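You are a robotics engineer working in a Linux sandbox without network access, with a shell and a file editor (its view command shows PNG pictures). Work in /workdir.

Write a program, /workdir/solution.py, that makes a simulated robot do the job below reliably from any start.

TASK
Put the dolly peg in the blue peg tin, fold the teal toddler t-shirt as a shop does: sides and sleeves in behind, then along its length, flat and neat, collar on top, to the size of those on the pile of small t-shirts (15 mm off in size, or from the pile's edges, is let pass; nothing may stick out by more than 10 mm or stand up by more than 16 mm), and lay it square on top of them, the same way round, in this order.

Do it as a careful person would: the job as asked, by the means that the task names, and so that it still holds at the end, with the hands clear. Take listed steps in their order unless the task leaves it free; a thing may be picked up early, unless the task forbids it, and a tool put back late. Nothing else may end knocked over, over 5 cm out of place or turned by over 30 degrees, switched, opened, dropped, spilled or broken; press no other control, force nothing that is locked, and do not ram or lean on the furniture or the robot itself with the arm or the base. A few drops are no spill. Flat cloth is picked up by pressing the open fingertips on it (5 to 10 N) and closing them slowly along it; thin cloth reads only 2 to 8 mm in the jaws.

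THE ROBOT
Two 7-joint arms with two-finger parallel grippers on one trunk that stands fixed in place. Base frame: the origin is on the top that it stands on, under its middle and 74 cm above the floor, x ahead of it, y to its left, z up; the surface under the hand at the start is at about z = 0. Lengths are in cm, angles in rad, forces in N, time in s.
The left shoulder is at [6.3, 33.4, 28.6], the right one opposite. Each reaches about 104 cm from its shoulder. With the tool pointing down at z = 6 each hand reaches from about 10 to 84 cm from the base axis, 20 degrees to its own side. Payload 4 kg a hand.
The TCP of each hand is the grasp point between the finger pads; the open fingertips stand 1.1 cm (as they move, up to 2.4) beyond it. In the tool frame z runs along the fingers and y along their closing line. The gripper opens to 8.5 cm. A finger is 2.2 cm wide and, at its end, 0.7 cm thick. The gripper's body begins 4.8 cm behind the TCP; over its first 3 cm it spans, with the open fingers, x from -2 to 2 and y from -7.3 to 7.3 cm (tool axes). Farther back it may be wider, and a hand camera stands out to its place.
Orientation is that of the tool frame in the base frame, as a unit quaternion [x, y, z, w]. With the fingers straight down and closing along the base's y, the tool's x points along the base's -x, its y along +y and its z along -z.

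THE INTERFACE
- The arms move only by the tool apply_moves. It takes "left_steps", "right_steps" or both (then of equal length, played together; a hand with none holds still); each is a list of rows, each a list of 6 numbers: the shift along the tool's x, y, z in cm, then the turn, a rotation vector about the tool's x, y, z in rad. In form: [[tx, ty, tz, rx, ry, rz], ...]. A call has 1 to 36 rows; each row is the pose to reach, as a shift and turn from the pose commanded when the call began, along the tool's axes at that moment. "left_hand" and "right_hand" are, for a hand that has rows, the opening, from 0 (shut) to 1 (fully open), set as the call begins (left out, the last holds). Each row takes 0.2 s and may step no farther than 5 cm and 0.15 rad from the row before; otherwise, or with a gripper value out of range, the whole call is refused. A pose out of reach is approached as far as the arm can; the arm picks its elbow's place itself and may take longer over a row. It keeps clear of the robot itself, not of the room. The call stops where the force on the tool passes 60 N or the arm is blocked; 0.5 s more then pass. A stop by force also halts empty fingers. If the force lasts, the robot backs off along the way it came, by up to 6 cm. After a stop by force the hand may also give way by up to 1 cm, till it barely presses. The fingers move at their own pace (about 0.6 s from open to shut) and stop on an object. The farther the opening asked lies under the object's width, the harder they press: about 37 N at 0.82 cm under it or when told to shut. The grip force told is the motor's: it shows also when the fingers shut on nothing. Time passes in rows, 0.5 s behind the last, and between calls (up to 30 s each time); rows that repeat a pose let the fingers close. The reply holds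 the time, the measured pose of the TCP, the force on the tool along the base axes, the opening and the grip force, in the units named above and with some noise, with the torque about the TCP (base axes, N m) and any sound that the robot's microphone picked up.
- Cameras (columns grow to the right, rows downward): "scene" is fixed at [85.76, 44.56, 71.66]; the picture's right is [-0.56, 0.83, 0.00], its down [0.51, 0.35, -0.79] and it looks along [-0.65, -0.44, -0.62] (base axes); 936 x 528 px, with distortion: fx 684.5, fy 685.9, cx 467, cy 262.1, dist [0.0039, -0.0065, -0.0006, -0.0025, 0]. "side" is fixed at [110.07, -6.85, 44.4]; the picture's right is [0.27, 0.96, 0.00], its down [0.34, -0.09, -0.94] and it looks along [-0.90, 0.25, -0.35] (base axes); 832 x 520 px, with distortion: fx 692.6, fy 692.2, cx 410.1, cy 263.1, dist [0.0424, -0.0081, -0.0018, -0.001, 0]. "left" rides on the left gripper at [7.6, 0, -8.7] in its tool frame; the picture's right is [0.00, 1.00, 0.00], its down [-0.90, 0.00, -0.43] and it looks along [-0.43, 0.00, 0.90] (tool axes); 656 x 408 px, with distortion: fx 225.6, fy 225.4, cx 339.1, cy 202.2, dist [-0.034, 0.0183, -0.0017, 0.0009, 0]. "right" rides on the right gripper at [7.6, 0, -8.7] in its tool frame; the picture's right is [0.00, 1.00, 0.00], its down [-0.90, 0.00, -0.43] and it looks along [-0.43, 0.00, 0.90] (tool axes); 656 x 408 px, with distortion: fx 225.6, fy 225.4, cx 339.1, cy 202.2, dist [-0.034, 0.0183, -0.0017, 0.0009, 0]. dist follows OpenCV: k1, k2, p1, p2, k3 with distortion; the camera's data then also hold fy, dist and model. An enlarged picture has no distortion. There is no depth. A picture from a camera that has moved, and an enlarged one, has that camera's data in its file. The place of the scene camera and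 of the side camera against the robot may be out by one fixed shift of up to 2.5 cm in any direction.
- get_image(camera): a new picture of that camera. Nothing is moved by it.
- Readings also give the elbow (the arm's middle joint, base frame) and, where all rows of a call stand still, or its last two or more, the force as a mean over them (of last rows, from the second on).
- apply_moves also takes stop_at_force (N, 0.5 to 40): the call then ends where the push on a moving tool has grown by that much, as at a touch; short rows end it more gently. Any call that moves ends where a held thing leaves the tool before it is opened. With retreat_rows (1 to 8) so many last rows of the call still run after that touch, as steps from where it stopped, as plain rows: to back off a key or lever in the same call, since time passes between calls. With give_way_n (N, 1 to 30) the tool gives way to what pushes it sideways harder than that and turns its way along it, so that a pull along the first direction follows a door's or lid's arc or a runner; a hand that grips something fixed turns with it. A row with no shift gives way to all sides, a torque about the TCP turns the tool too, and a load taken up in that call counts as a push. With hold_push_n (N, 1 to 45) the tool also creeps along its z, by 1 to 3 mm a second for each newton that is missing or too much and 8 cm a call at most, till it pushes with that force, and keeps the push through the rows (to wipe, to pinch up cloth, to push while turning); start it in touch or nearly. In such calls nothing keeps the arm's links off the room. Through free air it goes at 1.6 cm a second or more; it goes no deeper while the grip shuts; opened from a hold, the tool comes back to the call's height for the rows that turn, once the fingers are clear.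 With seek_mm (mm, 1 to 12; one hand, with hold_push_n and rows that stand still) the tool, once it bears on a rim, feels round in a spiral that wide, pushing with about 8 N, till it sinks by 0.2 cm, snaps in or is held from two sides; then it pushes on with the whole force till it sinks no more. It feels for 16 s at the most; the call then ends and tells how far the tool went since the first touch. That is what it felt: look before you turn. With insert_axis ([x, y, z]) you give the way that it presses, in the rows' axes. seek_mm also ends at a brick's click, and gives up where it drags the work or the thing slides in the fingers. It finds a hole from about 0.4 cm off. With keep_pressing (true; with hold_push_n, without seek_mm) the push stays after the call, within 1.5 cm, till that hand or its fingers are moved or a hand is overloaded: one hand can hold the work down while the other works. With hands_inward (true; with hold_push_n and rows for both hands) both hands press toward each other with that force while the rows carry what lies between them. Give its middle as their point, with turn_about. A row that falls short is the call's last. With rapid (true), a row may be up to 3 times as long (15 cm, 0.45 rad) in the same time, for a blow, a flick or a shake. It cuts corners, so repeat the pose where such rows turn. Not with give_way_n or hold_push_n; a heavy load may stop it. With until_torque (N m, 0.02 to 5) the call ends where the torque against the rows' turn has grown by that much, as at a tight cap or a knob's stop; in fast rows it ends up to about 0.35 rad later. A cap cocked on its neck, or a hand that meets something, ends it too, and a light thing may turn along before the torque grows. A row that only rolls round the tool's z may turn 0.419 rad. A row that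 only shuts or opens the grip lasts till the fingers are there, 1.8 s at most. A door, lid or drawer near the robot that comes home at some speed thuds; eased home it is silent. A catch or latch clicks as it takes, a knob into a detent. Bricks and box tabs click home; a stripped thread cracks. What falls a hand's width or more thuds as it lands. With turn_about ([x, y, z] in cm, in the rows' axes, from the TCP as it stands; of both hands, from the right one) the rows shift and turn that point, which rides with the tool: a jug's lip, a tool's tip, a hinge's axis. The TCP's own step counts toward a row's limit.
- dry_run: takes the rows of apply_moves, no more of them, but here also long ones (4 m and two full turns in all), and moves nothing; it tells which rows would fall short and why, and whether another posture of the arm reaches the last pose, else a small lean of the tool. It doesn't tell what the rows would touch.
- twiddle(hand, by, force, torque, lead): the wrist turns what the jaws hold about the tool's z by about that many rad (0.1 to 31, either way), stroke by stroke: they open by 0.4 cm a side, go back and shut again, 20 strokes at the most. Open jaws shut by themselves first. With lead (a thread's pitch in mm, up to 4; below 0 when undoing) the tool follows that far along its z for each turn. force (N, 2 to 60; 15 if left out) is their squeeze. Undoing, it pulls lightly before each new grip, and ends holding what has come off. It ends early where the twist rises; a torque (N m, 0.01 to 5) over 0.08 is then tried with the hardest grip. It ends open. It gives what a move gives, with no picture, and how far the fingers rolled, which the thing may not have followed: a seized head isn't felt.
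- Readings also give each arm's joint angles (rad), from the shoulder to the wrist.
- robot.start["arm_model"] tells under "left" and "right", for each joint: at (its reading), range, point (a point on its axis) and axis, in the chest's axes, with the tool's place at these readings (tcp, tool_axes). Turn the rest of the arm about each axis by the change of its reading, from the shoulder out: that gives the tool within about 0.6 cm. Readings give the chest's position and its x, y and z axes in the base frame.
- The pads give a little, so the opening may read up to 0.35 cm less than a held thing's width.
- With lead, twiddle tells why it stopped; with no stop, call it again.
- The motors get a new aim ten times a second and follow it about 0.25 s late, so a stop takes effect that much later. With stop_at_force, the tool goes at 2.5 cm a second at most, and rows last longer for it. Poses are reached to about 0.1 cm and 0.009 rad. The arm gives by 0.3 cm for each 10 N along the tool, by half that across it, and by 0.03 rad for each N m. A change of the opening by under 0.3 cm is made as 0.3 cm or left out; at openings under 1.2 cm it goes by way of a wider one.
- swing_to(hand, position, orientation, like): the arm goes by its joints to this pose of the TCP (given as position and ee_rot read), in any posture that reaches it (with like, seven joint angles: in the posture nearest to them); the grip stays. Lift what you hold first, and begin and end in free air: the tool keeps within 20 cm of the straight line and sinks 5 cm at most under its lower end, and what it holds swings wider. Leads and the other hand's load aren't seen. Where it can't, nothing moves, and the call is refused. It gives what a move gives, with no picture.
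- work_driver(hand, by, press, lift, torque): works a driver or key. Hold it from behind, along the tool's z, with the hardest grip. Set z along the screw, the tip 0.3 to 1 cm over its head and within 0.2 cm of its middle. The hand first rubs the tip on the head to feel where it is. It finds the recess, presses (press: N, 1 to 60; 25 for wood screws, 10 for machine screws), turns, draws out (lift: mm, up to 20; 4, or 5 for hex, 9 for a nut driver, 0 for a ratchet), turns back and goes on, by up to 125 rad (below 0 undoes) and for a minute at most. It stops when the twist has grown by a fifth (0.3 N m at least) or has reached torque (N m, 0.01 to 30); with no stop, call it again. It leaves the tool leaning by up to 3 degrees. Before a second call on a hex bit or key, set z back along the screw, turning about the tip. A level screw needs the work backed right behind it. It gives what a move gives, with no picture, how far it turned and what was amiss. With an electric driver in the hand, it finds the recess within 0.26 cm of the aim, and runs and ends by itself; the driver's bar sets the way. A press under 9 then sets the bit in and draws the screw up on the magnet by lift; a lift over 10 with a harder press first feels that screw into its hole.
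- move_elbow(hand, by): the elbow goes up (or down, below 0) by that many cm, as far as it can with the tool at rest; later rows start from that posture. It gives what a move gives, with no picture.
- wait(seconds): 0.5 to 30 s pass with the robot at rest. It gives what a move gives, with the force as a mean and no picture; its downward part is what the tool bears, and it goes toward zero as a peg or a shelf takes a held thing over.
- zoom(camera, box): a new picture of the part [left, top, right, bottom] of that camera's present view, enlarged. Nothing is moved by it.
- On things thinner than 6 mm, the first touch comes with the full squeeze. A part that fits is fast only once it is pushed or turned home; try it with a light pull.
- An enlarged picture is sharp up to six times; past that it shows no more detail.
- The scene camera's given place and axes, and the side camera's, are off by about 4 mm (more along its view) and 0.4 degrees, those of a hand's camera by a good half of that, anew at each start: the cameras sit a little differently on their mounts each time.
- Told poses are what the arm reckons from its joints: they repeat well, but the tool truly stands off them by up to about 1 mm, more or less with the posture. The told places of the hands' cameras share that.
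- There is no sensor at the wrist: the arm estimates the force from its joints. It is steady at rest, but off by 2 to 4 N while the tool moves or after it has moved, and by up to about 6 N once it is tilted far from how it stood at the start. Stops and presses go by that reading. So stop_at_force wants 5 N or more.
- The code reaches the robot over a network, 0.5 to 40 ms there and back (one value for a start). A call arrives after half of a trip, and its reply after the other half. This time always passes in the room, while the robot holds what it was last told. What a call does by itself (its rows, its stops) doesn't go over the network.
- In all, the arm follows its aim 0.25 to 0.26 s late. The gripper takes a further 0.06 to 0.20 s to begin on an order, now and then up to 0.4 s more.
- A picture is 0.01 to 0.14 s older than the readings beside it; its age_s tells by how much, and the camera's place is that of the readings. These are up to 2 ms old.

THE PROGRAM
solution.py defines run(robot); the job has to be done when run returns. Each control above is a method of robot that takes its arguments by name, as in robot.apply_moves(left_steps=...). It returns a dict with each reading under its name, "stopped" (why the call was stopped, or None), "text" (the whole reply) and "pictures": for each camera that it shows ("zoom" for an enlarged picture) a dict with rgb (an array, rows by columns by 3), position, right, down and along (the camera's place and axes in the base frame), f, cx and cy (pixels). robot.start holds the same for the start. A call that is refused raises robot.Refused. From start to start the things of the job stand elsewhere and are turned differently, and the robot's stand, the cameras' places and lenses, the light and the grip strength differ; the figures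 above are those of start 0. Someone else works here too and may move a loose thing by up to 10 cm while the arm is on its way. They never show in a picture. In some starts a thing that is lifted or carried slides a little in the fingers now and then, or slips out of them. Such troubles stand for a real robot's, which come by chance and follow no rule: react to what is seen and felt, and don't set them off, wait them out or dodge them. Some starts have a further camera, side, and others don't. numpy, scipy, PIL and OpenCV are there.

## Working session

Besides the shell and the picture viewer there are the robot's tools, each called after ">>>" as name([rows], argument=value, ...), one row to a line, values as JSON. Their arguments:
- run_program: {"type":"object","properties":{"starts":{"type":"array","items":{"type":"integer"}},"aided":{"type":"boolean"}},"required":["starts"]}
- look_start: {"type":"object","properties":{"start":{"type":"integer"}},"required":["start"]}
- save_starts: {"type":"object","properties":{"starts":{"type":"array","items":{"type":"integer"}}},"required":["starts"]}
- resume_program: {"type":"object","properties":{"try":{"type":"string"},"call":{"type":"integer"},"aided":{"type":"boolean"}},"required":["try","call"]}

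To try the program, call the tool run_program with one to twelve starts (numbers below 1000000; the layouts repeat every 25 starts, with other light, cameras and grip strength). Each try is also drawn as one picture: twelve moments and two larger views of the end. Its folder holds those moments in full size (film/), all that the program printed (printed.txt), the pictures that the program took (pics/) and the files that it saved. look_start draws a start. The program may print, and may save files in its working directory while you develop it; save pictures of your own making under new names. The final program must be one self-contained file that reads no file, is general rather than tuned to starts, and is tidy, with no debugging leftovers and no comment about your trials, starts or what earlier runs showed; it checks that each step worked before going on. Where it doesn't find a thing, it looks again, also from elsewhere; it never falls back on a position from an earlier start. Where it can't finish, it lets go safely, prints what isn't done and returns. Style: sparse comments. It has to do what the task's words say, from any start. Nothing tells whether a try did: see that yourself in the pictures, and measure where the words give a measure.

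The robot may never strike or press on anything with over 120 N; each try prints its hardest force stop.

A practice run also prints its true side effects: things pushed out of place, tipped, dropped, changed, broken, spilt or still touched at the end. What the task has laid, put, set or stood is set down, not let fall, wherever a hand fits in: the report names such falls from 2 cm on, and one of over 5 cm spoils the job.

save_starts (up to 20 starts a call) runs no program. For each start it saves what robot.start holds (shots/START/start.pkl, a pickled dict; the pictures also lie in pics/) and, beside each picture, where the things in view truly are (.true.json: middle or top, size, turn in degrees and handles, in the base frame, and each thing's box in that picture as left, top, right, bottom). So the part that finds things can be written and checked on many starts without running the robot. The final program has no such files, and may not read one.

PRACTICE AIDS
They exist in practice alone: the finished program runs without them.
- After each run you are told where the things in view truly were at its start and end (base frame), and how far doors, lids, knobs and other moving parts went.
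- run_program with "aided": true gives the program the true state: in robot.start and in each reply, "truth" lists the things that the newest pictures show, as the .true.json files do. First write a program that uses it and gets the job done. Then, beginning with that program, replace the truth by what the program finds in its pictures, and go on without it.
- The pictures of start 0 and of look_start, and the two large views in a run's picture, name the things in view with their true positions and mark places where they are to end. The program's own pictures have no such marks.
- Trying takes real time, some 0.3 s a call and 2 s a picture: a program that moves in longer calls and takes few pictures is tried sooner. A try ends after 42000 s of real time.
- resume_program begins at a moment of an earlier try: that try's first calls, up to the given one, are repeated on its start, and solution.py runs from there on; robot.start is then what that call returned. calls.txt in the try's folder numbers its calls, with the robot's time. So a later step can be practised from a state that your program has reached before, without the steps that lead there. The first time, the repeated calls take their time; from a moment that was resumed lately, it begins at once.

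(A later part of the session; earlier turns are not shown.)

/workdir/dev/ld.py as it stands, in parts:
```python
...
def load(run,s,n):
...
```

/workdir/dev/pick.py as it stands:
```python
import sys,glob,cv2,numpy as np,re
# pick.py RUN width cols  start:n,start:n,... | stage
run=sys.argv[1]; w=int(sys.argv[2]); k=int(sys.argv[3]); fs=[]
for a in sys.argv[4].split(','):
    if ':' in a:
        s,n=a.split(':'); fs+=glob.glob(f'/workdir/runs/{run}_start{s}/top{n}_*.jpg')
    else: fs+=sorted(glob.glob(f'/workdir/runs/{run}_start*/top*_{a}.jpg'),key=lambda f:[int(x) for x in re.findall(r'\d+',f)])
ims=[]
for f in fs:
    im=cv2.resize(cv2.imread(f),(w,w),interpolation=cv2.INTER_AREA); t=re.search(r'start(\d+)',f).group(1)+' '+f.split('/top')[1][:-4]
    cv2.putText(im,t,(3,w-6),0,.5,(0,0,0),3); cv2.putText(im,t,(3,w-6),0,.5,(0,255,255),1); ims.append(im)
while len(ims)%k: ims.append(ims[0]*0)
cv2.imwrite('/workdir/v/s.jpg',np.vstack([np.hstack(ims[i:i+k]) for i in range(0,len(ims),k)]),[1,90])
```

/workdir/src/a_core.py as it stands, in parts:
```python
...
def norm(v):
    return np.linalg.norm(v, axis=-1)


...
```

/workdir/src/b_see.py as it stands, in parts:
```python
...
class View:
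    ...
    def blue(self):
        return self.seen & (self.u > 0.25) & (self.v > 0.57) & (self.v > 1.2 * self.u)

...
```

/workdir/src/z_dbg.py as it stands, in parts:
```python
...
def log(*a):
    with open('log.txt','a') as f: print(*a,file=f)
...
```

View /workdir/v/s.jpg

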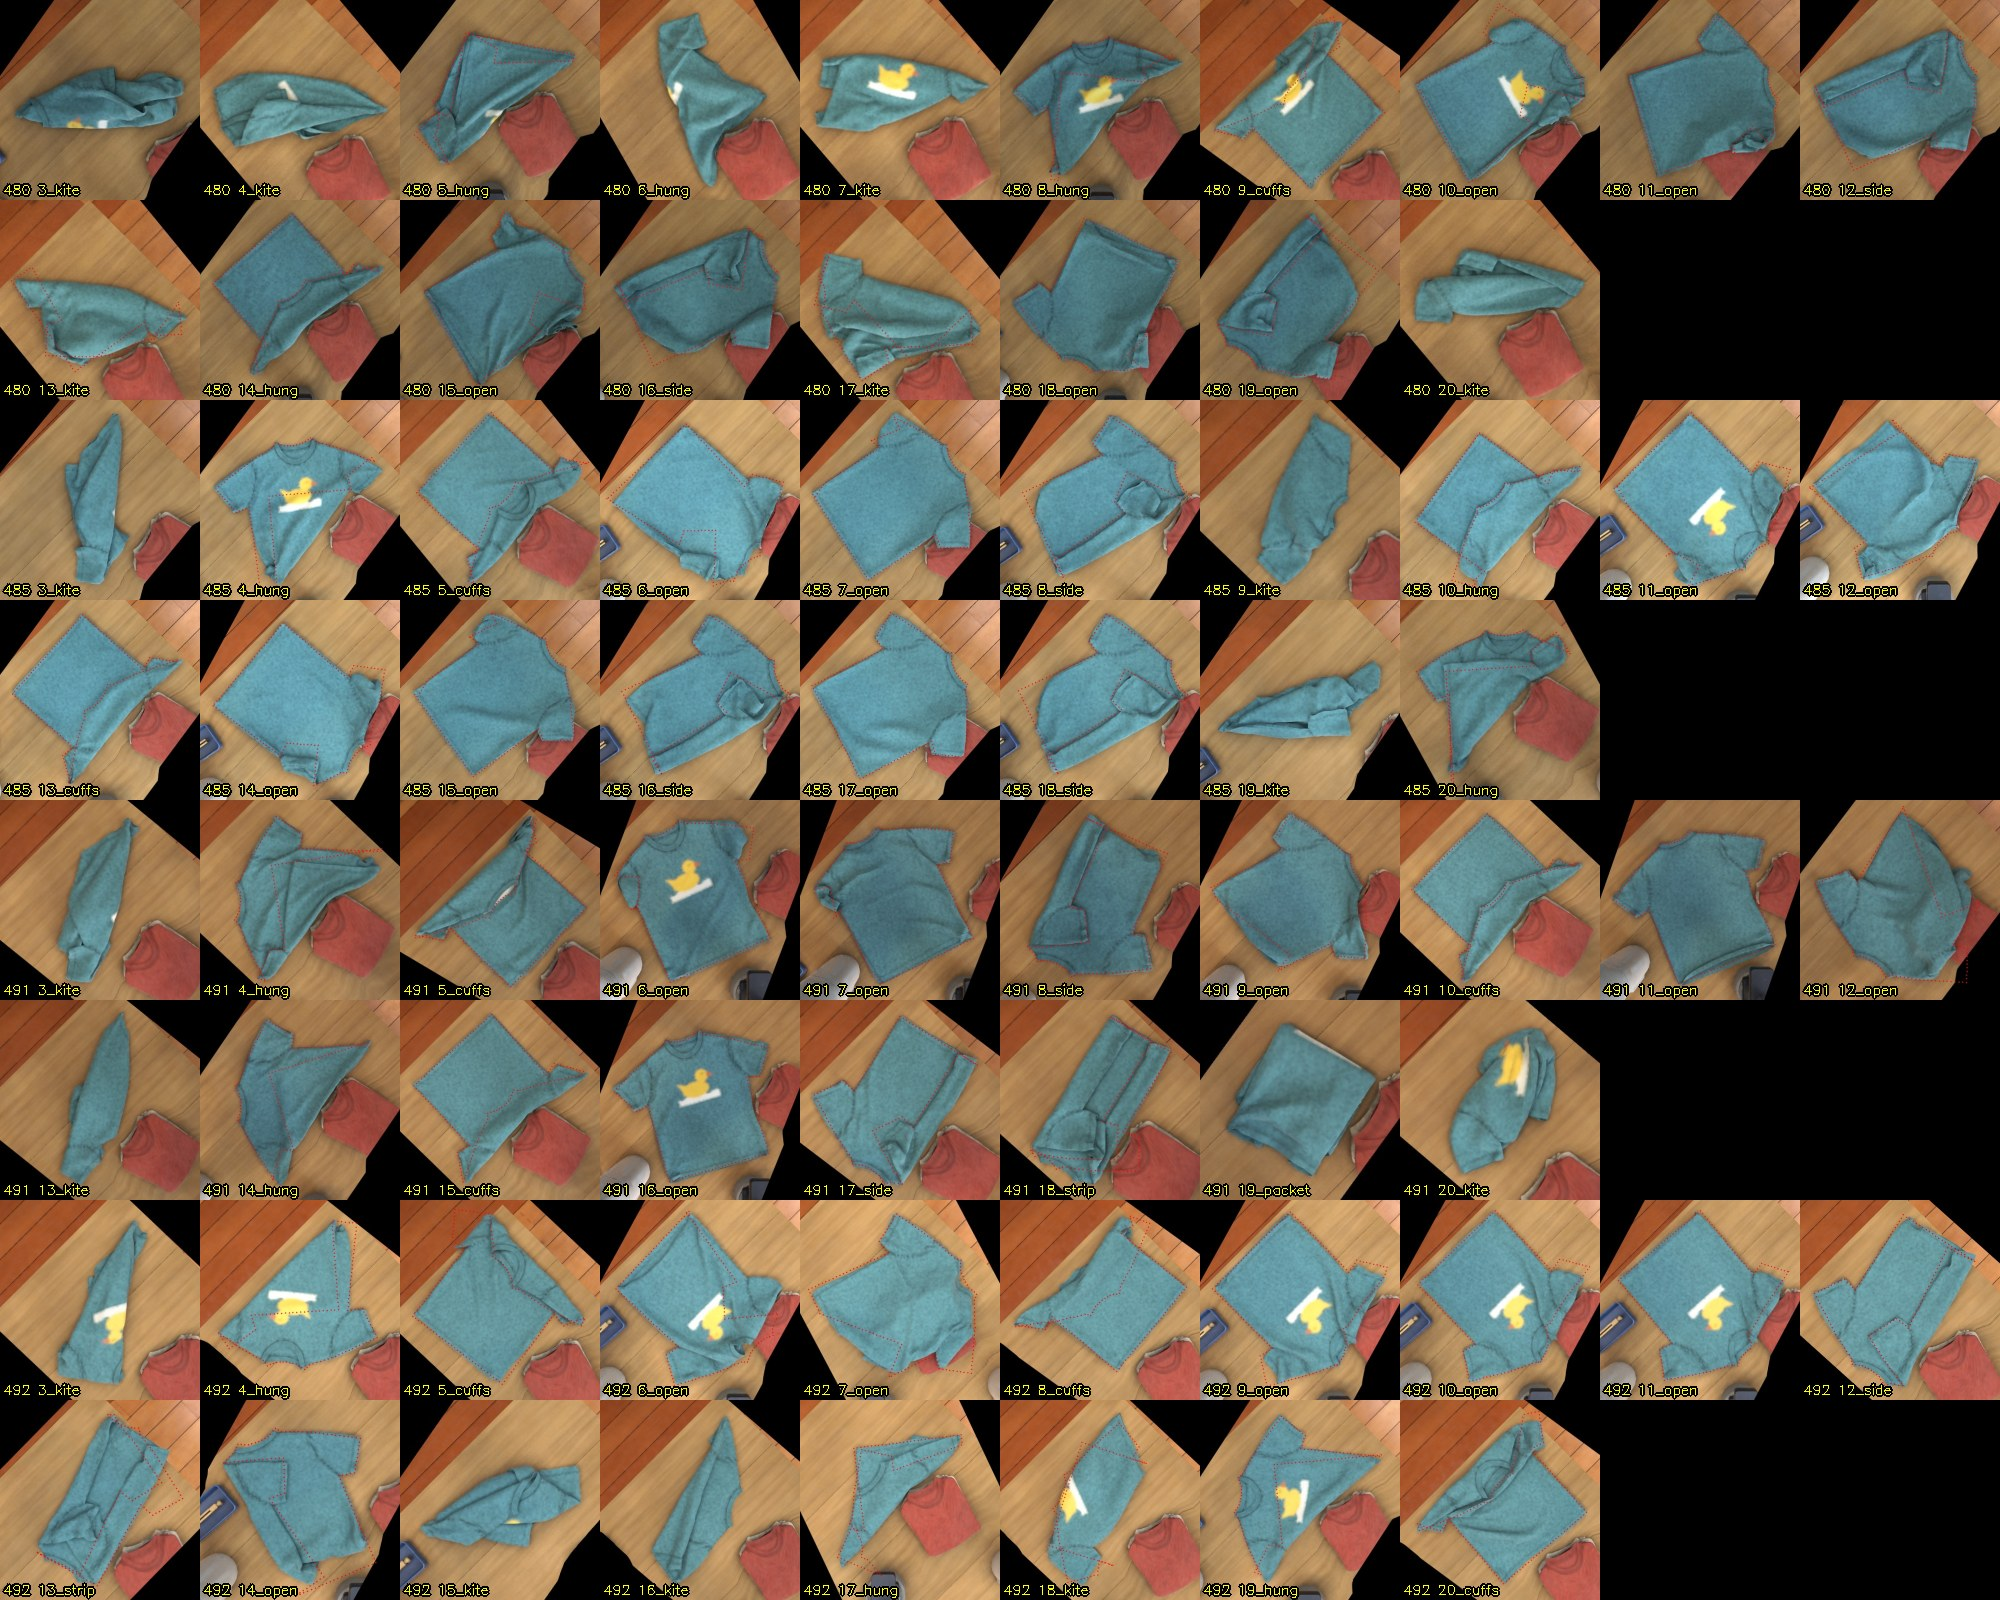

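```bash
cd /workdir; sed -i 's/return self.seen & (self.u > 0.25) & (self.v > 0.57) & (self.v > 1.2 \* self.u)/return self.seen \& (self.u > 0.08) \& (self.v > 0.4) \& (self.v - self.u > 0.2)/' src/b_see.py; grep -n -A1 "def blue" src/b_see.py
cat > dev/tuck.py <<'E'
import sys,glob,re,ast,numpy as np,math
for run in sys.argv[1].split(','):
  for d in sorted(glob.glob(f'/workdir/runs/{run}_start*')):
    T=open(d+'/log.txt').read(); parts=re.split(r'\n(?=\[[^\n]*SEE )',T)
    def st(p):
        t=re.search(r'tee (\[\[.*?\]\]) neck (\[.*?\])',p); a=re.search(r'print (\d+)',p); l=re.search(r'lie \[(.*?)\] ([-\d]+) crease ([-\d.]+) ([-\d.]+) misfit ([\d.]+)',p)
        return t and l and dict(c=np.array(eval(t.group(1))),pr=int(a.group(1)),cen=np.array(eval(l.group(1))),ang=float(l.group(2)),cr=float(l.group(3)),mis=float(l.group(5)),n=re.search(r'SEE (\d+)',p).group(1))
    for a,b in zip(parts[1:],parts[2:]):
        mv=re.findall(r'\nMOVE (\w+)',a)
        if not mv or mv[-1] not in('side','open') or 'carry True' not in a: continue
        A,B=st(a),st(b)
        if not A or not B: continue
        P=ast.literal_eval(re.findall(r'pinch True (\{.*?\})',a)[-1]); Q=ast.literal_eval(re.findall(r'carry True (\{.*?\})',a)[-1])
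        who={s:int(np.argmin(np.linalg.norm(A['c'][:,:2]-P[s][:2],axis=1))) for s in P}
        if max(who.values())<2: continue
        h=[s for s in who if who[s]<2]
        if not h: continue
        h=h[0]; free=1-who[h]; an=math.radians(B['ang']); dd=B['c'][free,:2]-B['cen']; loc=np.array([dd@[math.sin(an),-math.cos(an)],dd@[math.cos(an),math.sin(an)]])
        miss=np.hypot(abs(loc[0])-14.5,loc[1]+18.5)
        print(run,d[-3:],B['n'].rjust(2),mv[-1],'was','UP  ' if A['pr']>12 else 'down','hemhand',h[0],f"turn {Q[h][3]-P[h][3]:5.1f} ang {B['ang']:4.0f} cen {B['cen']} corner {loc.round(1)} z {B['c'][free,2]} miss {miss:.1f} {'TUCK' if miss>2.5 else ''} mis {B['mis']}")
E
python3 dev/tuck.py 027,030,035 | sort -k6,6 -k4,4 -s
```

```text
107:    def blue(self):
108-        return self.seen & (self.u > 0.08) & (self.v > 0.4) & (self.v - self.u > 0.2)
027 422  6 open was UP   hemhand l turn   1.7 ang  253 cen [38.8  1. ] corner [ 13.9 -18.2] z 0.2 miss 0.6  mis 0.39
027 443  6 open was UP   hemhand r turn   2.0 ang  155 cen [37.2  3.2] corner [ 13.9 -19. ] z 0.4 miss 0.8  mis 0.22
030 452  6 open was UP   hemhand r turn  -2.1 ang  347 cen [36.6  7.5] corner [ 14.3 -18.4] z 0.8 miss 0.3  mis 0.3
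030 453  9 open was UP   hemhand r turn   2.1 ang  179 cen [23.6 16.3] corner [ -7.7 -14.2] z 0.2 miss 8.1 TUCK mis 0.93
030 453 12 open was UP   hemhand r turn   2.2 ang  181 cen [24.4 16.8] corner [-13.5 -18.6] z 0.2 miss 1.0  mis 0.6
030 467  6 open was UP   hemhand l turn  -0.5 ang  232 cen [21.3 15.9] corner [ -9.2 -10.5] z 0.2 miss 9.6 TUCK mis 0.65
035 478 20 open was UP   hemhand l turn  -0.9 ang  302 cen [30.2 13.7] corner [ 13.9 -18.3] z 0.2 miss 0.6  mis 0.48
035 479 16 open was UP   hemhand l turn   2.1 ang  308 cen [26.7 11.3] corner [ 13.9 -18.5] z 0.7 miss 0.6  mis 0.41
035 480 11 open was UP   hemhand l turn  -0.3 ang  287 cen [32.  -3.4] corner [-13.9 -18.2] z 0.5 miss 0.6  mis 0.38
035 485 12 open was UP   hemhand l turn  -0.4 ang  226 cen [28.  10.9] corner [-10.8 -14.2] z 0.2 miss 5.7 TUCK mis 0.81
035 491  7 open was UP   hemhand r turn   0.4 ang   26 cen [25.1 18.9] corner [ 14.7 -18.1] z 0.5 miss 0.5  mis 0.23
035 497  6 open was UP   hemhand r turn   0.1 ang  139 cen [34.4 -2.7] corner [ 14.  -19.4] z 0.2 miss 1.1  mis 0.33
035 497 13 open was UP   hemhand r turn  -0.9 ang  105 cen [37.6  2.3] corner [-13.9 -18.9] z 0.2 miss 0.7  mis 0.26
027 402  6 side was UP   hemhand r turn  -0.7 ang  125 cen [45.3  3.1] corner [-13.1 -18. ] z 0.2 miss 1.5  mis 0.35
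027 409  6 side was UP   hemhand r turn  -0.0 ang   99 cen [36.6  4.9] corner [ 14.2 -17.5] z 0.6 miss 1.0  mis 0.24
027 412  4 side was UP   hemhand r turn   0.9 ang  172 cen [36.8  2.3] corner [-12.8 -16.2] z 0.2 miss 2.9 TUCK mis 0.54
027 437  6 side was UP   hemhand l turn   1.0 ang  272 cen [36.8  6. ] corner [ -8.6 -15.2] z 0.2 miss 6.7 TUCK mis 0.5
027 449 11 side was UP   hemhand r turn  -0.5 ang  161 cen [34.2  1.5] corner [-13.7 -18.3] z 1.2 miss 0.8  mis 0.27
030 460  6 side was UP   hemhand l turn  -0.8 ang  224 cen [20.5 19.2] corner [-13.3 -18.4] z 1.1 miss 1.2  mis 0.34
030 470  6 side was UP   hemhand l turn  -1.0 ang  270 cen [20.1 -7.5] corner [-11. -13.] z 0.2 miss 6.5 TUCK mis 0.47
035 479 18 side was UP   hemhand l turn   0.4 ang  207 cen [37.2  9.6] corner [  9.3 -15.6] z 0.2 miss 5.9 TUCK mis 0.64
035 486 19 side was UP   hemhand l turn   1.3 ang  334 cen [ 26.2 -14.4] corner [-14.5 -18.2] z 0.4 miss 0.3  mis 0.33
035 491 17 side was UP   hemhand r turn   2.9 ang  148 cen [42.1  0.8] corner [ 14.5 -18.9] z 0.2 miss 0.4  mis 0.26
035 492 12 side was UP   hemhand r turn  -0.7 ang  147 cen [36.9 -1.6] corner [ 11.9 -18.6] z 0.2 miss 2.6 TUCK mis 0.34
027 424  6 open was down hemhand l turn   1.6 ang  257 cen [39.9  3.9] corner [ 14.5 -19.3] z 0.2 miss 0.8  mis 0.31
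027 434  9 open was down hemhand r turn   0.0 ang   93 cen [47.2 14.6] corner [-14.2 -18.5] z 1.2 miss 0.3  mis 0.94
027 434 10 open was down hemhand r turn  -1.9 ang  346 cen [36.7 10.1] corner [ 14.3 -18.7] z 0.2 miss 0.2  mis 0.27
030 455 12 open was down hemhand l turn   1.8 ang  149 cen [28.4 19. ] corner [-19.1  12.9] z 0.2 miss 31.8 TUCK mis 1.29
030 457 12 open was down hemhand l turn  -0.3 ang  226 cen [17.3 17.5] corner [-14.  -17.9] z 1.2 miss 0.8  mis 0.51
030 461  5 open was down hemhand r turn  -1.1 ang   60 cen [26.9 -7.3] corner [ 11.4 -17.3] z 0.2 miss 3.3 TUCK mis 0.42
030 467 12 open was down hemhand l turn  -0.1 ang  233 cen [22.6 14.5] corner [-14.  -16.2] z 0.2 miss 2.4  mis 0.49
035 475  7 open was down hemhand r turn  -0.1 ang  147 cen [34.2  8.8] corner [-12.9 -18.4] z 0.8 miss 1.6  mis 0.49
035 475 10 open was down hemhand r turn  -0.1 ang  135 cen [40.9 16.5] corner [-14.4 -18.2] z 1.0 miss 0.3  mis 0.34
035 476 14 open was down hemhand l turn  -0.1 ang  218 cen [25.9  9.8] corner [-14.2 -18.6] z 1.1 miss 0.3  mis 0.35
035 478 10 open was down hemhand r turn   2.2 ang  140 cen [30.2 12.2] corner [-13.7 -16.2] z 5.9 miss 2.4  mis 0.91
035 480 18 open was down hemhand r turn   1.0 ang  155 cen [29.3  2.9] corner [ 13.7 -18.5] z 0.5 miss 0.8  mis 0.42
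035 485  7 open was down hemhand l turn   1.4 ang  303 cen [37.   0.9] corner [ 14.7 -18.6] z 0.6 miss 0.3  mis 0.29
035 485 15 open was down hemhand l turn   1.4 ang  306 cen [37.8  1. ] corner [ 13.8 -18.7] z 1.1 miss 0.8  mis 0.23
035 485 17 open was down hemhand l turn  -0.0 ang  297 cen [35.9  1. ] corner [ 14.2 -18.8] z 0.5 miss 0.4  mis 0.28
035 486  8 open was down hemhand l turn   0.2 ang  229 cen [31.4 -9.4] corner [ 13.6 -18.7] z 0.2 miss 0.9  mis 0.39
035 491  9 open was down hemhand l turn   2.4 ang  297 cen [27.5 14.7] corner [  6.8 -13.6] z 0.2 miss 9.2 TUCK mis 0.62
035 492 14 open was down hemhand r turn  -2.1 ang   23 cen [19.9 16. ] corner [ 14.7 -11.8] z 0.2 miss 6.7 TUCK mis 1.07
027 418  9 side was down hemhand l turn   0.8 ang  280 cen [36.5  5.1] corner [-13. -14.] z 0.2 miss 4.7 TUCK mis 0.73
027 422 10 side was down hemhand l turn  -1.3 ang  176 cen [39.7 -1. ] corner [ 14.7 -19. ] z 0.3 miss 0.5  mis 0.22
027 424  7 side was down hemhand l turn   0.2 ang  273 cen [38.4  4.8] corner [-14.3 -17.3] z 1.4 miss 1.2  mis 0.42
027 434  5 side was down hemhand r turn  -0.6 ang  101 cen [40.1  6.4] corner [  6.4 -13.5] z 0.2 miss 9.5 TUCK mis 0.51
027 434 11 side was down hemhand l turn  -2.6 ang  196 cen [38.7 13.3] corner [-14.2 -18. ] z 0.4 miss 0.6  mis 0.26
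027 443  7 side was down hemhand r turn  -0.6 ang  122 cen [45.1  5.3] corner [-14.3 -16.5] z 1.0 miss 2.0  mis 0.48
030 454  6 side was down hemhand l turn   2.7 ang    8 cen [31.2  4.7] corner [-14.5 -18. ] z 0.8 miss 0.6  mis 0.29
030 455  8 side was down hemhand l turn   0.0 ang  226 cen [20.9 19.1] corner [-13.7 -18.1] z 0.4 miss 0.9  mis 0.33
030 456  6 side was down hemhand l turn   1.4 ang  296 cen [23.2  6.3] corner [-13.6 -18. ] z 1.4 miss 1.1  mis 0.28
030 461  6 side was down hemhand r turn   0.0 ang   60 cen [26.  -5.7] corner [ 13.8 -17.8] z 0.2 miss 1.0  mis 0.19
035 475  8 side was down hemhand r turn  -0.1 ang  142 cen [39.1  1.1] corner [  8.2 -14.8] z 0.1 miss 7.3 TUCK mis 0.45
035 475 11 side was down hemhand r turn   0.1 ang  141 cen [39.1  0.3] corner [ 13.4 -18.1] z 0.2 miss 1.2  mis 0.26
035 476  7 side was down hemhand l turn  -0.1 ang  205 cen [33.5  8.3] corner [ 13.9 -18.6] z 0.2 miss 0.6  mis 0.22
035 476 16 side was down hemhand l turn  -0.0 ang  210 cen [29.3 13.8] corner [-14.8 -17.9] z 1.2 miss 0.7  mis 0.41
035 478 13 side was down hemhand r turn  -0.1 ang  145 cen [31.2 10.7] corner [ 14. -19.] z 0.3 miss 0.7  mis 0.38
035 479  8 side was down hemhand l turn   1.0 ang  283 cen [30.6 16.4] corner [-14.1 -18.7] z 0.2 miss 0.5  mis 0.39
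035 479  9 side was down hemhand l turn  -1.2 ang  213 cen [36.4 11.2] corner [ 13.7 -18.9] z 0.2 miss 0.9  mis 0.25
035 480 12 side was down hemhand l turn   0.1 ang  295 cen [37.7  3.7] corner [  7.5 -15.1] z 0.2 miss 7.8 TUCK mis 0.59
035 480 16 side was down hemhand l turn  -0.1 ang  293 cen [34.9  5.2] corner [  8.1 -15.6] z 0.7 miss 7.1 TUCK mis 0.7
035 485  8 side was down hemhand l turn  -0.1 ang  296 cen [28.5  6.3] corner [-10.4 -16.7] z 0.2 miss 4.5 TUCK mis 0.61
035 485 16 side was down hemhand l turn  -0.1 ang  296 cen [28.6  6.5] corner [-11.3 -18.2] z 0.2 miss 3.2 TUCK mis 0.62
035 485 18 side was down hemhand l turn  -0.0 ang  295 cen [27.9  6.8] corner [ -7.3 -16.3] z 0.2 miss 7.6 TUCK mis 0.76
035 486  9 side was down hemhand l turn   1.2 ang  306 cen [30.5 -9. ] corner [-14.2 -17.5] z 1.1 miss 1.0  mis 0.37
035 491  8 side was down hemhand r turn   2.3 ang  156 cen [33.1 16. ] corner [-11.3 -17.2] z 0.2 miss 3.5 TUCK mis 0.51
035 497  7 side was down hemhand r turn  -0.7 ang  102 cen [39.1  0.9] corner [ -9.9 -15.8] z 0.2 miss 5.3 TUCK mis 0.82
035 497 14 side was down hemhand r turn  -0.2 ang   94 cen [37.8 -0.1] corner [ 14.5 -18.8] z 1.3 miss 0.3  mis 0.24
```

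```bash
cd /workdir; for s in 475 476 479 486 491; do echo == $s; grep -E "^pile" runs/035_start$s/log.txt | tail -1; grep -A5 -E "SEE .* (strip|packet|stacked|pressed)" runs/035_start$s/log.txt | grep -E "SEE|tee|area|slack|corners vs" | cut -c1-150 | sed 's/|.*//'; done; python3 dev/pick.py 035 400 5 packet,stacked,pressed,strip
```

```text
== 475
pile [27.6, -19.62] 24.0 [17.3, 19.0] true [27.5, -19.3, 3.0] -66.0 [18.0, 19.9, 2.0]
[ 1526r 332.8s] SEE 9 strip  
        tee [[56.9,-3.9,1.8],[51.1,-12.5,1.7],[32.7,10.5,0.8],[28.8,3.1,2.6]] neck [24.2,12.8,0.2] top 3.3 open 0.55
        area 666 print 0 block [38.6, 1.1] 143.5 size [17.6, 39.1] ragged 1.0
        slack 1.3 flaws [19.0, 20.4, 1.4] offset 45.6
[ 2004r 419.1s] SEE 12 strip  
        tee [[56.3,-7.4,1.0],[51.5,-12.9,1.3],[29.9,8.6,0.6],[28.1,4.3,2.5]] neck [24.1,12.0,0.2] top 3.7 open 0.55
        area 660 print 0 block [39.0, 0.7] 142.4 size [17.3, 39.0] ragged 0.2
        slack 1.32 flaws [19.0, 20.4, 0.7] offset 45.5
[ 2135r 438.9s] SEE 13 packet  
        tee [[25.1,16.4,0.2],[20.5,9.8,0.2],[30.5,8.5,0.5],[28.5,4.5,1.8]] neck [24.6,11.6,0.2] top 3.6 open 0.29
        area 336 print 0 block [30.6, 7.0] 141.9 size [17.6, 19.8] ragged 0.4
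        slack 1.33 flaws [0.5, 1.2, 18.5] offset 44.4
[ 2364r 471.2s] SEE 14 stacked  
        tee [[32.5,-9.6,4.2],[36.2,-20.9,4.6],[30.5,-16.3,5.8],[29.6,-21.6,6.2]] neck [36.6,-15.6,4.2] top 8.4 open 0.27
        area 310 print 62 block [28.5, -19.0] 23.3 size [17.1, 19.0] ragged 0.5
        corners vs pile [[0.3, 0.6], [-0.5, 0.4], [-0.8, 1.5], [0.1, 1.7]]
        slack 1.34 flaws [1.1, 0.6, 19.3] offset 1.7
[ 2810r 599.4s] SEE 15 pressed  
        tee [[32.7,-9.6,4.2],[36.6,-21.2,4.6],[30.7,-16.4,5.3],[29.8,-21.5,5.3]] neck [37.1,-15.5,4.0] top 6.9 open 0.29
        area 337 print 66 block [28.3, -19.2] 22.3 size [17.3, 20.3] ragged 0.3
        corners vs pile [[0.5, 1.2], [-0.2, 0.7], [-0.8, 0.4], [-0.1, 0.9]]
        slack 1.34 flaws [0.6, 1.6, 18.0] offset 1.2
== 476
pile [48.3, -9.73] 68.7 [17.2, 19.0] true [48.3, -9.8, 3.0] -21.0 [18.0, 19.9, 2.0]
[ 1265r 302.2s] SEE 8 strip  
        tee [[48.0,20.4,1.0],[51.5,14.3,1.4],[22.3,8.6,1.3],[23.7,2.8,1.3]] neck [17.2,0.1,0.2] top 2.3 open 0.58
        area 686 print 0 block [33.1, 9.4] 205.2 size [18.1, 38.7] ragged 0.6
        slack 1.3 flaws [18.6, 20.0, 1.1] offset 50.0
[ 1412r 326.7s] SEE 9 packet  
        tee [[12.4,4.2,0.2],[16.6,-3.3,0.5],[22.3,9.3,1.0],[24.0,3.5,1.2]] neck [17.7,0.6,0.2] top 3.7 open 0.31
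        area 353 print 0 block [23.0, 5.0] 207.8 size [18.5, 19.9] ragged 0.3
        slack 1.3 flaws [0.6, 1.5, 18.4] offset 51.4
[ 2883r 650.7s] SEE 17 strip  
        tee [[43.6,27.4,1.3],[44.9,21.7,1.3],[16.8,15.9,2.3],[21.6,7.7,1.5]] neck [14.0,3.8,0.2] top 2.9 open 0.53
        area 629 print 0 block [28.7, 14.8] 209.2 size [16.7, 38.4] ragged 0.6
        slack 1.36 flaws [18.3, 19.7, 0.8] offset 54.8
== 479
pile [42.4, -12.01] 102.0 [17.4, 19.1] true [42.5, -12.1, 3.0] 12.0 [18.0, 19.9, 2.0]
[ 1754r 394.3s] SEE 10 strip  
        tee [[48.4,27.3,1.3],[53.7,19.0,1.8],[26.2,8.7,1.9],[29.0,4.4,2.1]] neck [21.6,0.4,0.2] top 3.3 open 0.57
        area 682 print 0 block [35.8, 11.0] 217.2 size [17.9, 39.2] ragged 0.4
        slack 1.31 flaws [19.0, 20.4, 0.9] offset 50.4
[ 1939r 423.1s] SEE 11 packet  
        tee [[14.9,3.1,0.2],[21.2,-5.6,0.2],[26.9,8.5,1.6],[29.7,3.8,1.4]] neck [23.0,0.0,0.2] top 3.7 open 0.32
        area 376 print 0 block [26.6, 4.3] 214.7 size [18.5, 21.0] ragged 0.3
        slack 1.32 flaws [0.8, 2.2, 17.3] offset 41.9
== 486
pile [22.16, -44.49] 68.2 [17.4, 19.2] true [22.6, -43.9, 3.0] -22.0 [18.0, 19.9, 2.0]
[ 1565r 418.5s] SEE 10 strip  
        tee [[17.4,3.8,1.1],[22.9,7.9,1.3],[33.0,-18.8,2.7],[38.1,-17.6,1.0]] neck [41.5,-23.7,0.2] top 3.4 open 0.55
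        area 655 print 0 block [30.6, -8.9] 304.0 size [17.3, 38.6] ragged 0.4
        slack 1.31 flaws [18.3, 19.7, 0.6] offset 64.3
[ 1670r 440.2s] SEE 11 packet  
        tee [[37.6,-27.0,0.5],[44.1,-22.9,0.5],[32.5,-19.4,1.7],[37.8,-17.1,0.7]] neck [40.9,-23.4,0.2] top 3.2 open 0.28
        area 333 print 0 block [35.9, -17.6] 303.5 size [17.6, 19.4] ragged 0.4
        slack 1.32 flaws [0.9, 0.5, 18.9] offset 53.0
[ 1951r 478.2s] SEE 12 stacked  
        tee [[17.0,-35.9,4.5],[30.3,-41.6,4.4],[18.1,-42.9,4.5],[24.5,-42.8,5.6]] neck [25.2,-37.3,4.2] top 9.4 open 0.26
        area 305 print 26 block [21.7, -44.9] 66.5 size [18.7, 18.3] ragged 0.8
        corners vs pile [[-0.3, -1.3], [0.3, -1.9], [-0.2, 0.1], [-0.8, 0.7]]
        slack 1.32 flaws [2.0, 1.5, 20.0] offset 1.9
[ 3399r 782.9s] SEE 20 strip  
        tee [[7.5,-8.8,0.8],[11.9,-2.9,2.3],[33.9,-21.5,1.9],[36.3,-16.3,2.4]] neck [42.9,-22.1,0.2] top 2.8 open 0.57
        area 676 print 0 block [26.3, -14.0] 333.4 size [17.7, 39.1] ragged 0.3
        slack 1.38 flaws [18.8, 20.2, 0.8] offset 50.5
== 491
pile [25.72, -12.84] 60.2 [17.3, 18.9] true [25.8, -12.7, 3.0] -30.0 [18.0, 19.9, 2.0]
[ 3434r 804.5s] SEE 18 strip  
        tee [[59.2,-6.1,2.0],[56.0,-11.2,1.1],[31.2,5.8,1.5],[31.1,2.8,3.4]] neck [26.0,10.2,0.2] top 4.7 open 0.56
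        area 666 print 0 block [41.6, 0.5] 149.6 size [17.4, 38.9] ragged 0.5
        slack 1.36 flaws [18.9, 20.3, 0.7] offset 38.0
[ 3521r 828.8s] SEE 19 packet  
        tee [[25.4,13.7,0.2],[22.6,8.1,0.8],[32.1,6.0,1.5],[31.0,3.4,2.0]] neck [27.2,10.0,0.2] top 3.3 open 0.3
        area 347 print 0 block [32.4, 6.6] 148.9 size [17.9, 20.3] ragged 0.3
        slack 1.37 flaws [0.4, 1.7, 18.0] offset 38.9
```

View /workdir/v/s.jpg

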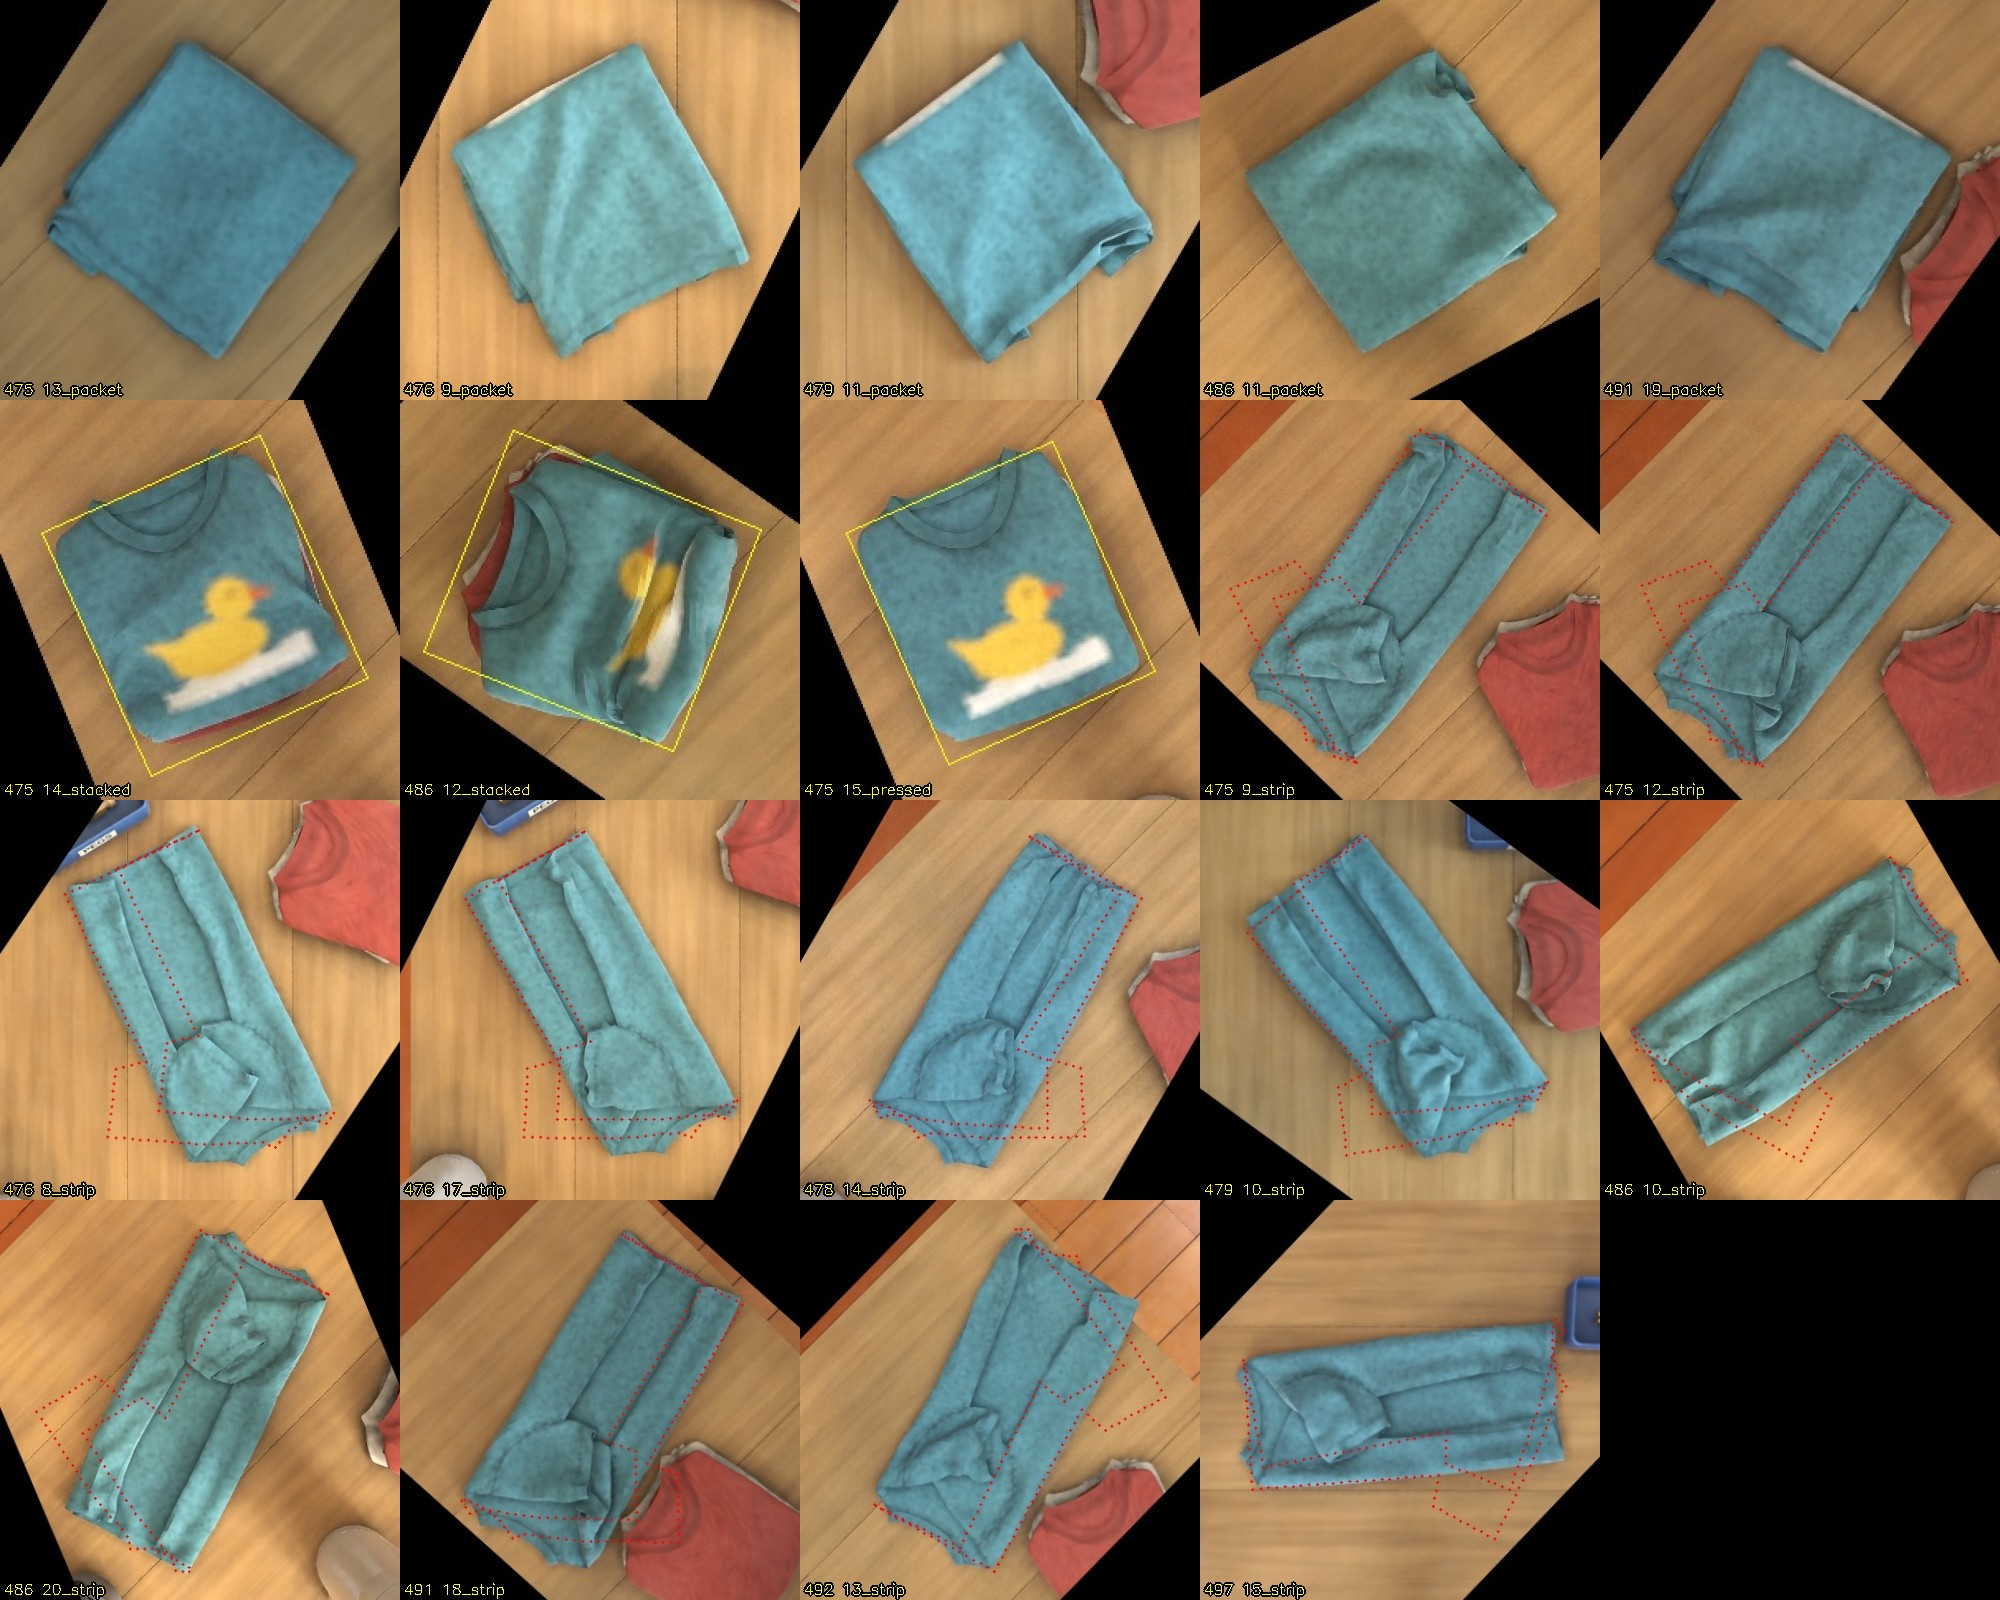

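```bash
cd /workdir; python3 - <<'E'
import pickle
d=pickle.load(open('runs/035_start475/view15.pkl','rb'))
for t in d['truth']: print(t)
E
grep -A16 "SEE 11 packet" runs/035_start486/log.txt | cut -c1-260; grep -A16 "SEE 13 packet" runs/035_start475/log.txt | cut -c1-260;  grep -A32 "SEE 14 stacked" runs/035_start475/log.txt | cut -c1-200 | tail -27
```

```text
{'name': 'dolly peg', 'centre': [43.5, 11.8, 1.2], 'size': [9.0, 1.4, 1.5], 'yaw': -13.0, 'tilt': 0, 'foot_top_z': [0.4, 1.9]}
{'name': 'peg tin', 'top': [43.3, 11.7, 0.4], 'size': [14.4, 7.4], 'yaw': 166.0}
{'name': 'teal toddler t-shirt', 'centre': [27.1, -19.5, 5.1], 'corners': [[16.4, -15.6, 5.2], [22.3, -30.3, 5.0], [39.4, -22.6, 4.6], [32.8, -8.0, 4.8]], 'top_z': 6.9, 'own_corners': [[32.7, -9.6, 4.2], [36.6, -21.2, 4.6], [30.7, -16.4, 5.3], [29.8, -21.5, 5.3]], 'lies_open': 0.29, 'neck': [37.1, -15.5, 4.0]}
{'name': 'folded red t-shirt', 'centre': [27.5, -19.3, 3.0], 'size': [18.0, 19.9, 2.0], 'yaw': -66.0, 'tilt': 0, 'foot_top_z': [2.0, 4.1]}
[ 1670r 440.2s] SEE 11 packet  | l [46.1, 51.1, 28.5] w3.05 g0.1 F[-0.6, -0.8, -1.8] | r [30.6, -19.5, 48.2] w8.51 g0.0 F[-1.0, 0.1, 0.0]
        tee [[37.6,-27.0,0.5],[44.1,-22.9,0.5],[32.5,-19.4,1.7],[37.8,-17.1,0.7]] neck [40.9,-23.4,0.2] top 3.2 open 0.28
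        area 333 print 0 block [35.9, -17.6] 303.5 size [17.6, 19.4] ragged 0.4
        slack 1.32 flaws [0.9, 0.5, 18.9] offset 53.0
pile [22.16, -44.49] 68.2 [17.4, 19.2] true [22.6, -43.9, 3.0] -22.0 [18.0, 19.9, 2.0]
   plan stacked 4 routes cost 2.2  cpu 67
MOVE stacked
   swing right [46.0, -51.0, 26.0, 2.7, 0.0, 0.0] True
        widths [0.95, 0.92] [12.8, 19.0]
[ 1762r 461.3s]  pinch True {'left': [37.18, -7.26, 0.05, 3.73, -0.14, -0.09], 'right': [25.95, -14.92, 0.05, 3.73, 0.03, 0.02]}  | l [37.6, -7.2, 3.2] w0.95 g26.2 F[0.9, -0.8, 12.8] | r [25.9, -15.1, 3.1] w0.92 g25.3 F[2.2, -3.8, 19.0]
        tee [[36.0,-25.9,0.5],[43.0,-21.8,0.6],[31.4,-18.0,1.6],[36.9,-16.1,0.6]] neck [39.7,-22.4,0.2] top 3.7 open 0.24
        joints [[0.653, 0.841, -0.25, 1.593, 0.031, 0.742, -1.424], [0.628, 0.531, -0.152, 2.466, 0.67, 0.145, -0.836]]
[ 1890r 467.8s]  carry True {'left': [26.48, -51.99, 5.8, 2.75, 0.05, -0.57], 'right': [13.85, -46.94, 5.8, 2.72, 0.1, 0.32]}  | l [25.9, -50.6, 8.0] w0.84 g22.4 F[-1.6, 3.4, 3.9] | r [13.5, -47.8, 8.2] w0.84 g22.8 F[1.5, 0.9, 2.1]
        tee [[17.0,-35.9,4.5],[30.2,-41.7,4.5],[18.1,-42.9,4.5],[24.5,-43.0,5.8]] neck [24.9,-37.3,4.2] top 8.5 open 0.25
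   -> stacked angle 68 place [22.2, -44.5] took 263r {'red': ([22.6, -43.9], -22.0)}
[ 1951r 478.2s] SEE 12 stacked  | l [46.1, 51.0, 28.5] w3.05 g0.1 F[-0.1, 0.7, -0.3] | r [21.3, -43.8, 48.6] w8.51 g0.1 F[-0.1, 0.9, -0.2]
        tee [[17.0,-35.9,4.5],[30.3,-41.6,4.4],[18.1,-42.9,4.5],[24.5,-42.8,5.6]] neck [25.2,-37.3,4.2] top 9.4 open 0.26
[ 2135r 438.9s] SEE 13 packet  | l [46.1, 51.1, 28.3] w3.03 g0.2 F[-0.8, 0.3, 1.0] | r [28.0, 1.2, 48.3] w8.52 g0.0 F[-0.9, -0.1, -0.2]
        tee [[25.1,16.4,0.2],[20.5,9.8,0.2],[30.5,8.5,0.5],[28.5,4.5,1.8]] neck [24.6,11.6,0.2] top 3.6 open 0.29
        area 336 print 0 block [30.6, 7.0] 141.9 size [17.6, 19.8] ragged 0.4
        slack 1.33 flaws [0.5, 1.2, 18.5] offset 44.4
pile [27.6, -19.62] 24.0 [17.3, 19.0] true [27.5, -19.3, 3.0] -66.0 [18.0, 19.9, 2.0]
   plan stacked 4 routes cost 1.2  cpu 73
MOVE stacked
        widths [0.75, 0.93] [8.4, 15.2]
[ 2222r 455.6s]  pinch True {'right': [32.97, -3.49, 0.05, 4.05, 0.07, 0.09], 'left': [40.97, 7.51, 0.05, 4.05, -0.06, -0.08]}  | l [41.4, 7.5, 3.1] w0.93 g18.4 F[-1.8, 1.3, 15.2] | r [32.6, -3.4, 3.1] w0.75 g19.8 F[2.3, 1.3, 8.4]
        tee [[27.4,15.8,0.2],[22.4,8.5,0.3],[31.7,7.9,0.5],[29.7,3.7,1.6]] neck [26.1,10.9,0.2] top 3.5 open 0.25
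        joints [[0.321, 0.738, -0.33, 1.878, 0.208, 0.567, -1.648], [0.944, 0.616, 0.161, 2.147, -0.389, 0.284, 0.463]]
[ 2316r 461.3s]  carry True {'right': [25.58, -27.96, 5.8, 5.1, -0.14, 0.07], 'left': [20.06, -15.53, 5.8, 4.9, -0.31, -0.24]}  | l [20.8, -14.9, 8.0] w0.75 g14.7 F[2.5, -0.6, 5.2] | r [25.8, -28.0, 8.2] w0.72 g19.4 F[2.7, 1.0, -0.2]
        tee [[32.3,-9.6,4.3],[36.1,-21.0,4.8],[30.3,-16.3,6.1],[29.4,-21.7,6.1]] neck [36.3,-15.7,4.2] top 8.3 open 0.24
   -> stacked angle 24 place [27.6, -19.6] took 214r {'red': ([27.5, -19.3], -66.0), 'peg': ([1.2, -17.9], -127.0)}
[ 2364r 471.2s] SEE 14 stacked  | l [25.5, -14.0, 48.0] w8.52 g0.0 F[-0.8, -1.7, -0.5] | r [46.0, -50.9, 28.3] w3.03 g0.1 F[1.3, 0.8, -1.7]
        tee [[32.5,-9.6,4.2],[36.2,-20.9,4.6],[30.5,-16.3,5.8],[29.6,-21.6,6.2]] neck [36.6,-15.6,4.2] top 8.4 open 0.27
        area 310 print 62 block [28.5, -19.0] 23.3 size [17.1, 19.0] ragged 0.5
        slack 1.34 flaws [1.1, 0.6, 19.3] offset 1.7
tin [1.29, -18.23] 52.7 [8.1, 15.1] true [1.2, -17.9, 1.8] -127.0 [15.0, 8.0, 3.5]
in tin True
        tin 26943.1 879 ((0,), 12.4, [44.05, 15.44, 2.6, 2.89, 0.0, 0.0], 2.6)
[ 2382r 490.8s] tin gripped  | l [-1.8, -15.9, 4.4] w0.27 g16.4 F[-2.9, 1.1, 4.0] | r [46.0, -50.9, 28.3] w3.03 g0.1 F[1.5, 0.8, -1.7]
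        tee [[32.5,-9.6,4.2],[36.2,-20.9,4.6],[30.5,-16.3,5.8],[29.6,-21.6,6.2]] neck [36.6,-15.6,4.2] top 8.4 open 0.27
[ 2392r 497.9s]    GO CUT STOP  | l [44.1, 15.5, 4.4] w0.27 g16.5 F[-2.4, -0.3, 1.5] | r [46.0, -50.9, 28.3] w3.03 g0.0 F[1.5, 0.7, -1.8]
        tee [[32.5,-9.6,4.2],[36.2,-20.9,4.6],[30.5,-16.3,5.8],[29.6,-21.6,6.2]] neck [36.6,-15.6,4.2] top 8.4 open 0.27
[ 2392r 497.9s] tin down {'name': 'blue peg tin', 'centre': [43.3, 11.8, 1.8], 'size': [15.0, 8.0, 3.5], 'yaw': 166.0, 'tilt': 0, 'foot_top_z': [0.0, 3.5]} STOP  | l [44.1, 15.5, 4.4] w0.27 g16.5 F[-2
        tee [[32.5,-9.6,4.2],[36.2,-20.9,4.6],[30.5,-16.3,5.8],[29.6,-21.6,6.2]] neck [36.6,-15.6,4.2] top 8.4 open 0.27
tin [43.67, 11.75] 166.2 [8.1, 15.1] true [43.3, 11.7, 1.8] 166.0 [15.0, 8.0, 3.5]
in tin True
        tin 4.2 0 []
        thickness 4.3 median 2.7
   pat True 8 7.5
        thickness 3.3 median 2.2
   swing left [46.0, 51.0, 26.0, 3.6, 0.0, 0.0] True
   pat True 8 7.1
        thickness 3.1 median 2.0
   pat True 8 6.9
        thickness 2.8 median 1.9
[ 2810r 599.4s] SEE 15 pressed  | l [25.7, -13.8, 47.8] w8.52 g0.2 F[-1.9, 1.1, 0.5] | r [46.0, -50.9, 28.3] w3.03 g0.1 F[1.6, 0.7, -1.3]
        tee [[32.7,-9.6,4.2],[36.6,-21.2,4.6],[30.7,-16.4,5.3],[29.8,-21.5,5.3]] neck [37.1,-15.5,4.0] top 6.9 open 0.29
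        area 337 print 66 block [28.3, -19.2] 22.3 size [17.3, 20.3] ragged 0.3
        corners vs pile [[0.5, 1.2], [-0.2, 0.7], [-0.8, 0.4], [-0.1, 0.9]]
        slack 1.34 flaws [0.6, 1.6, 18.0] offset 1.2
end 2810
```

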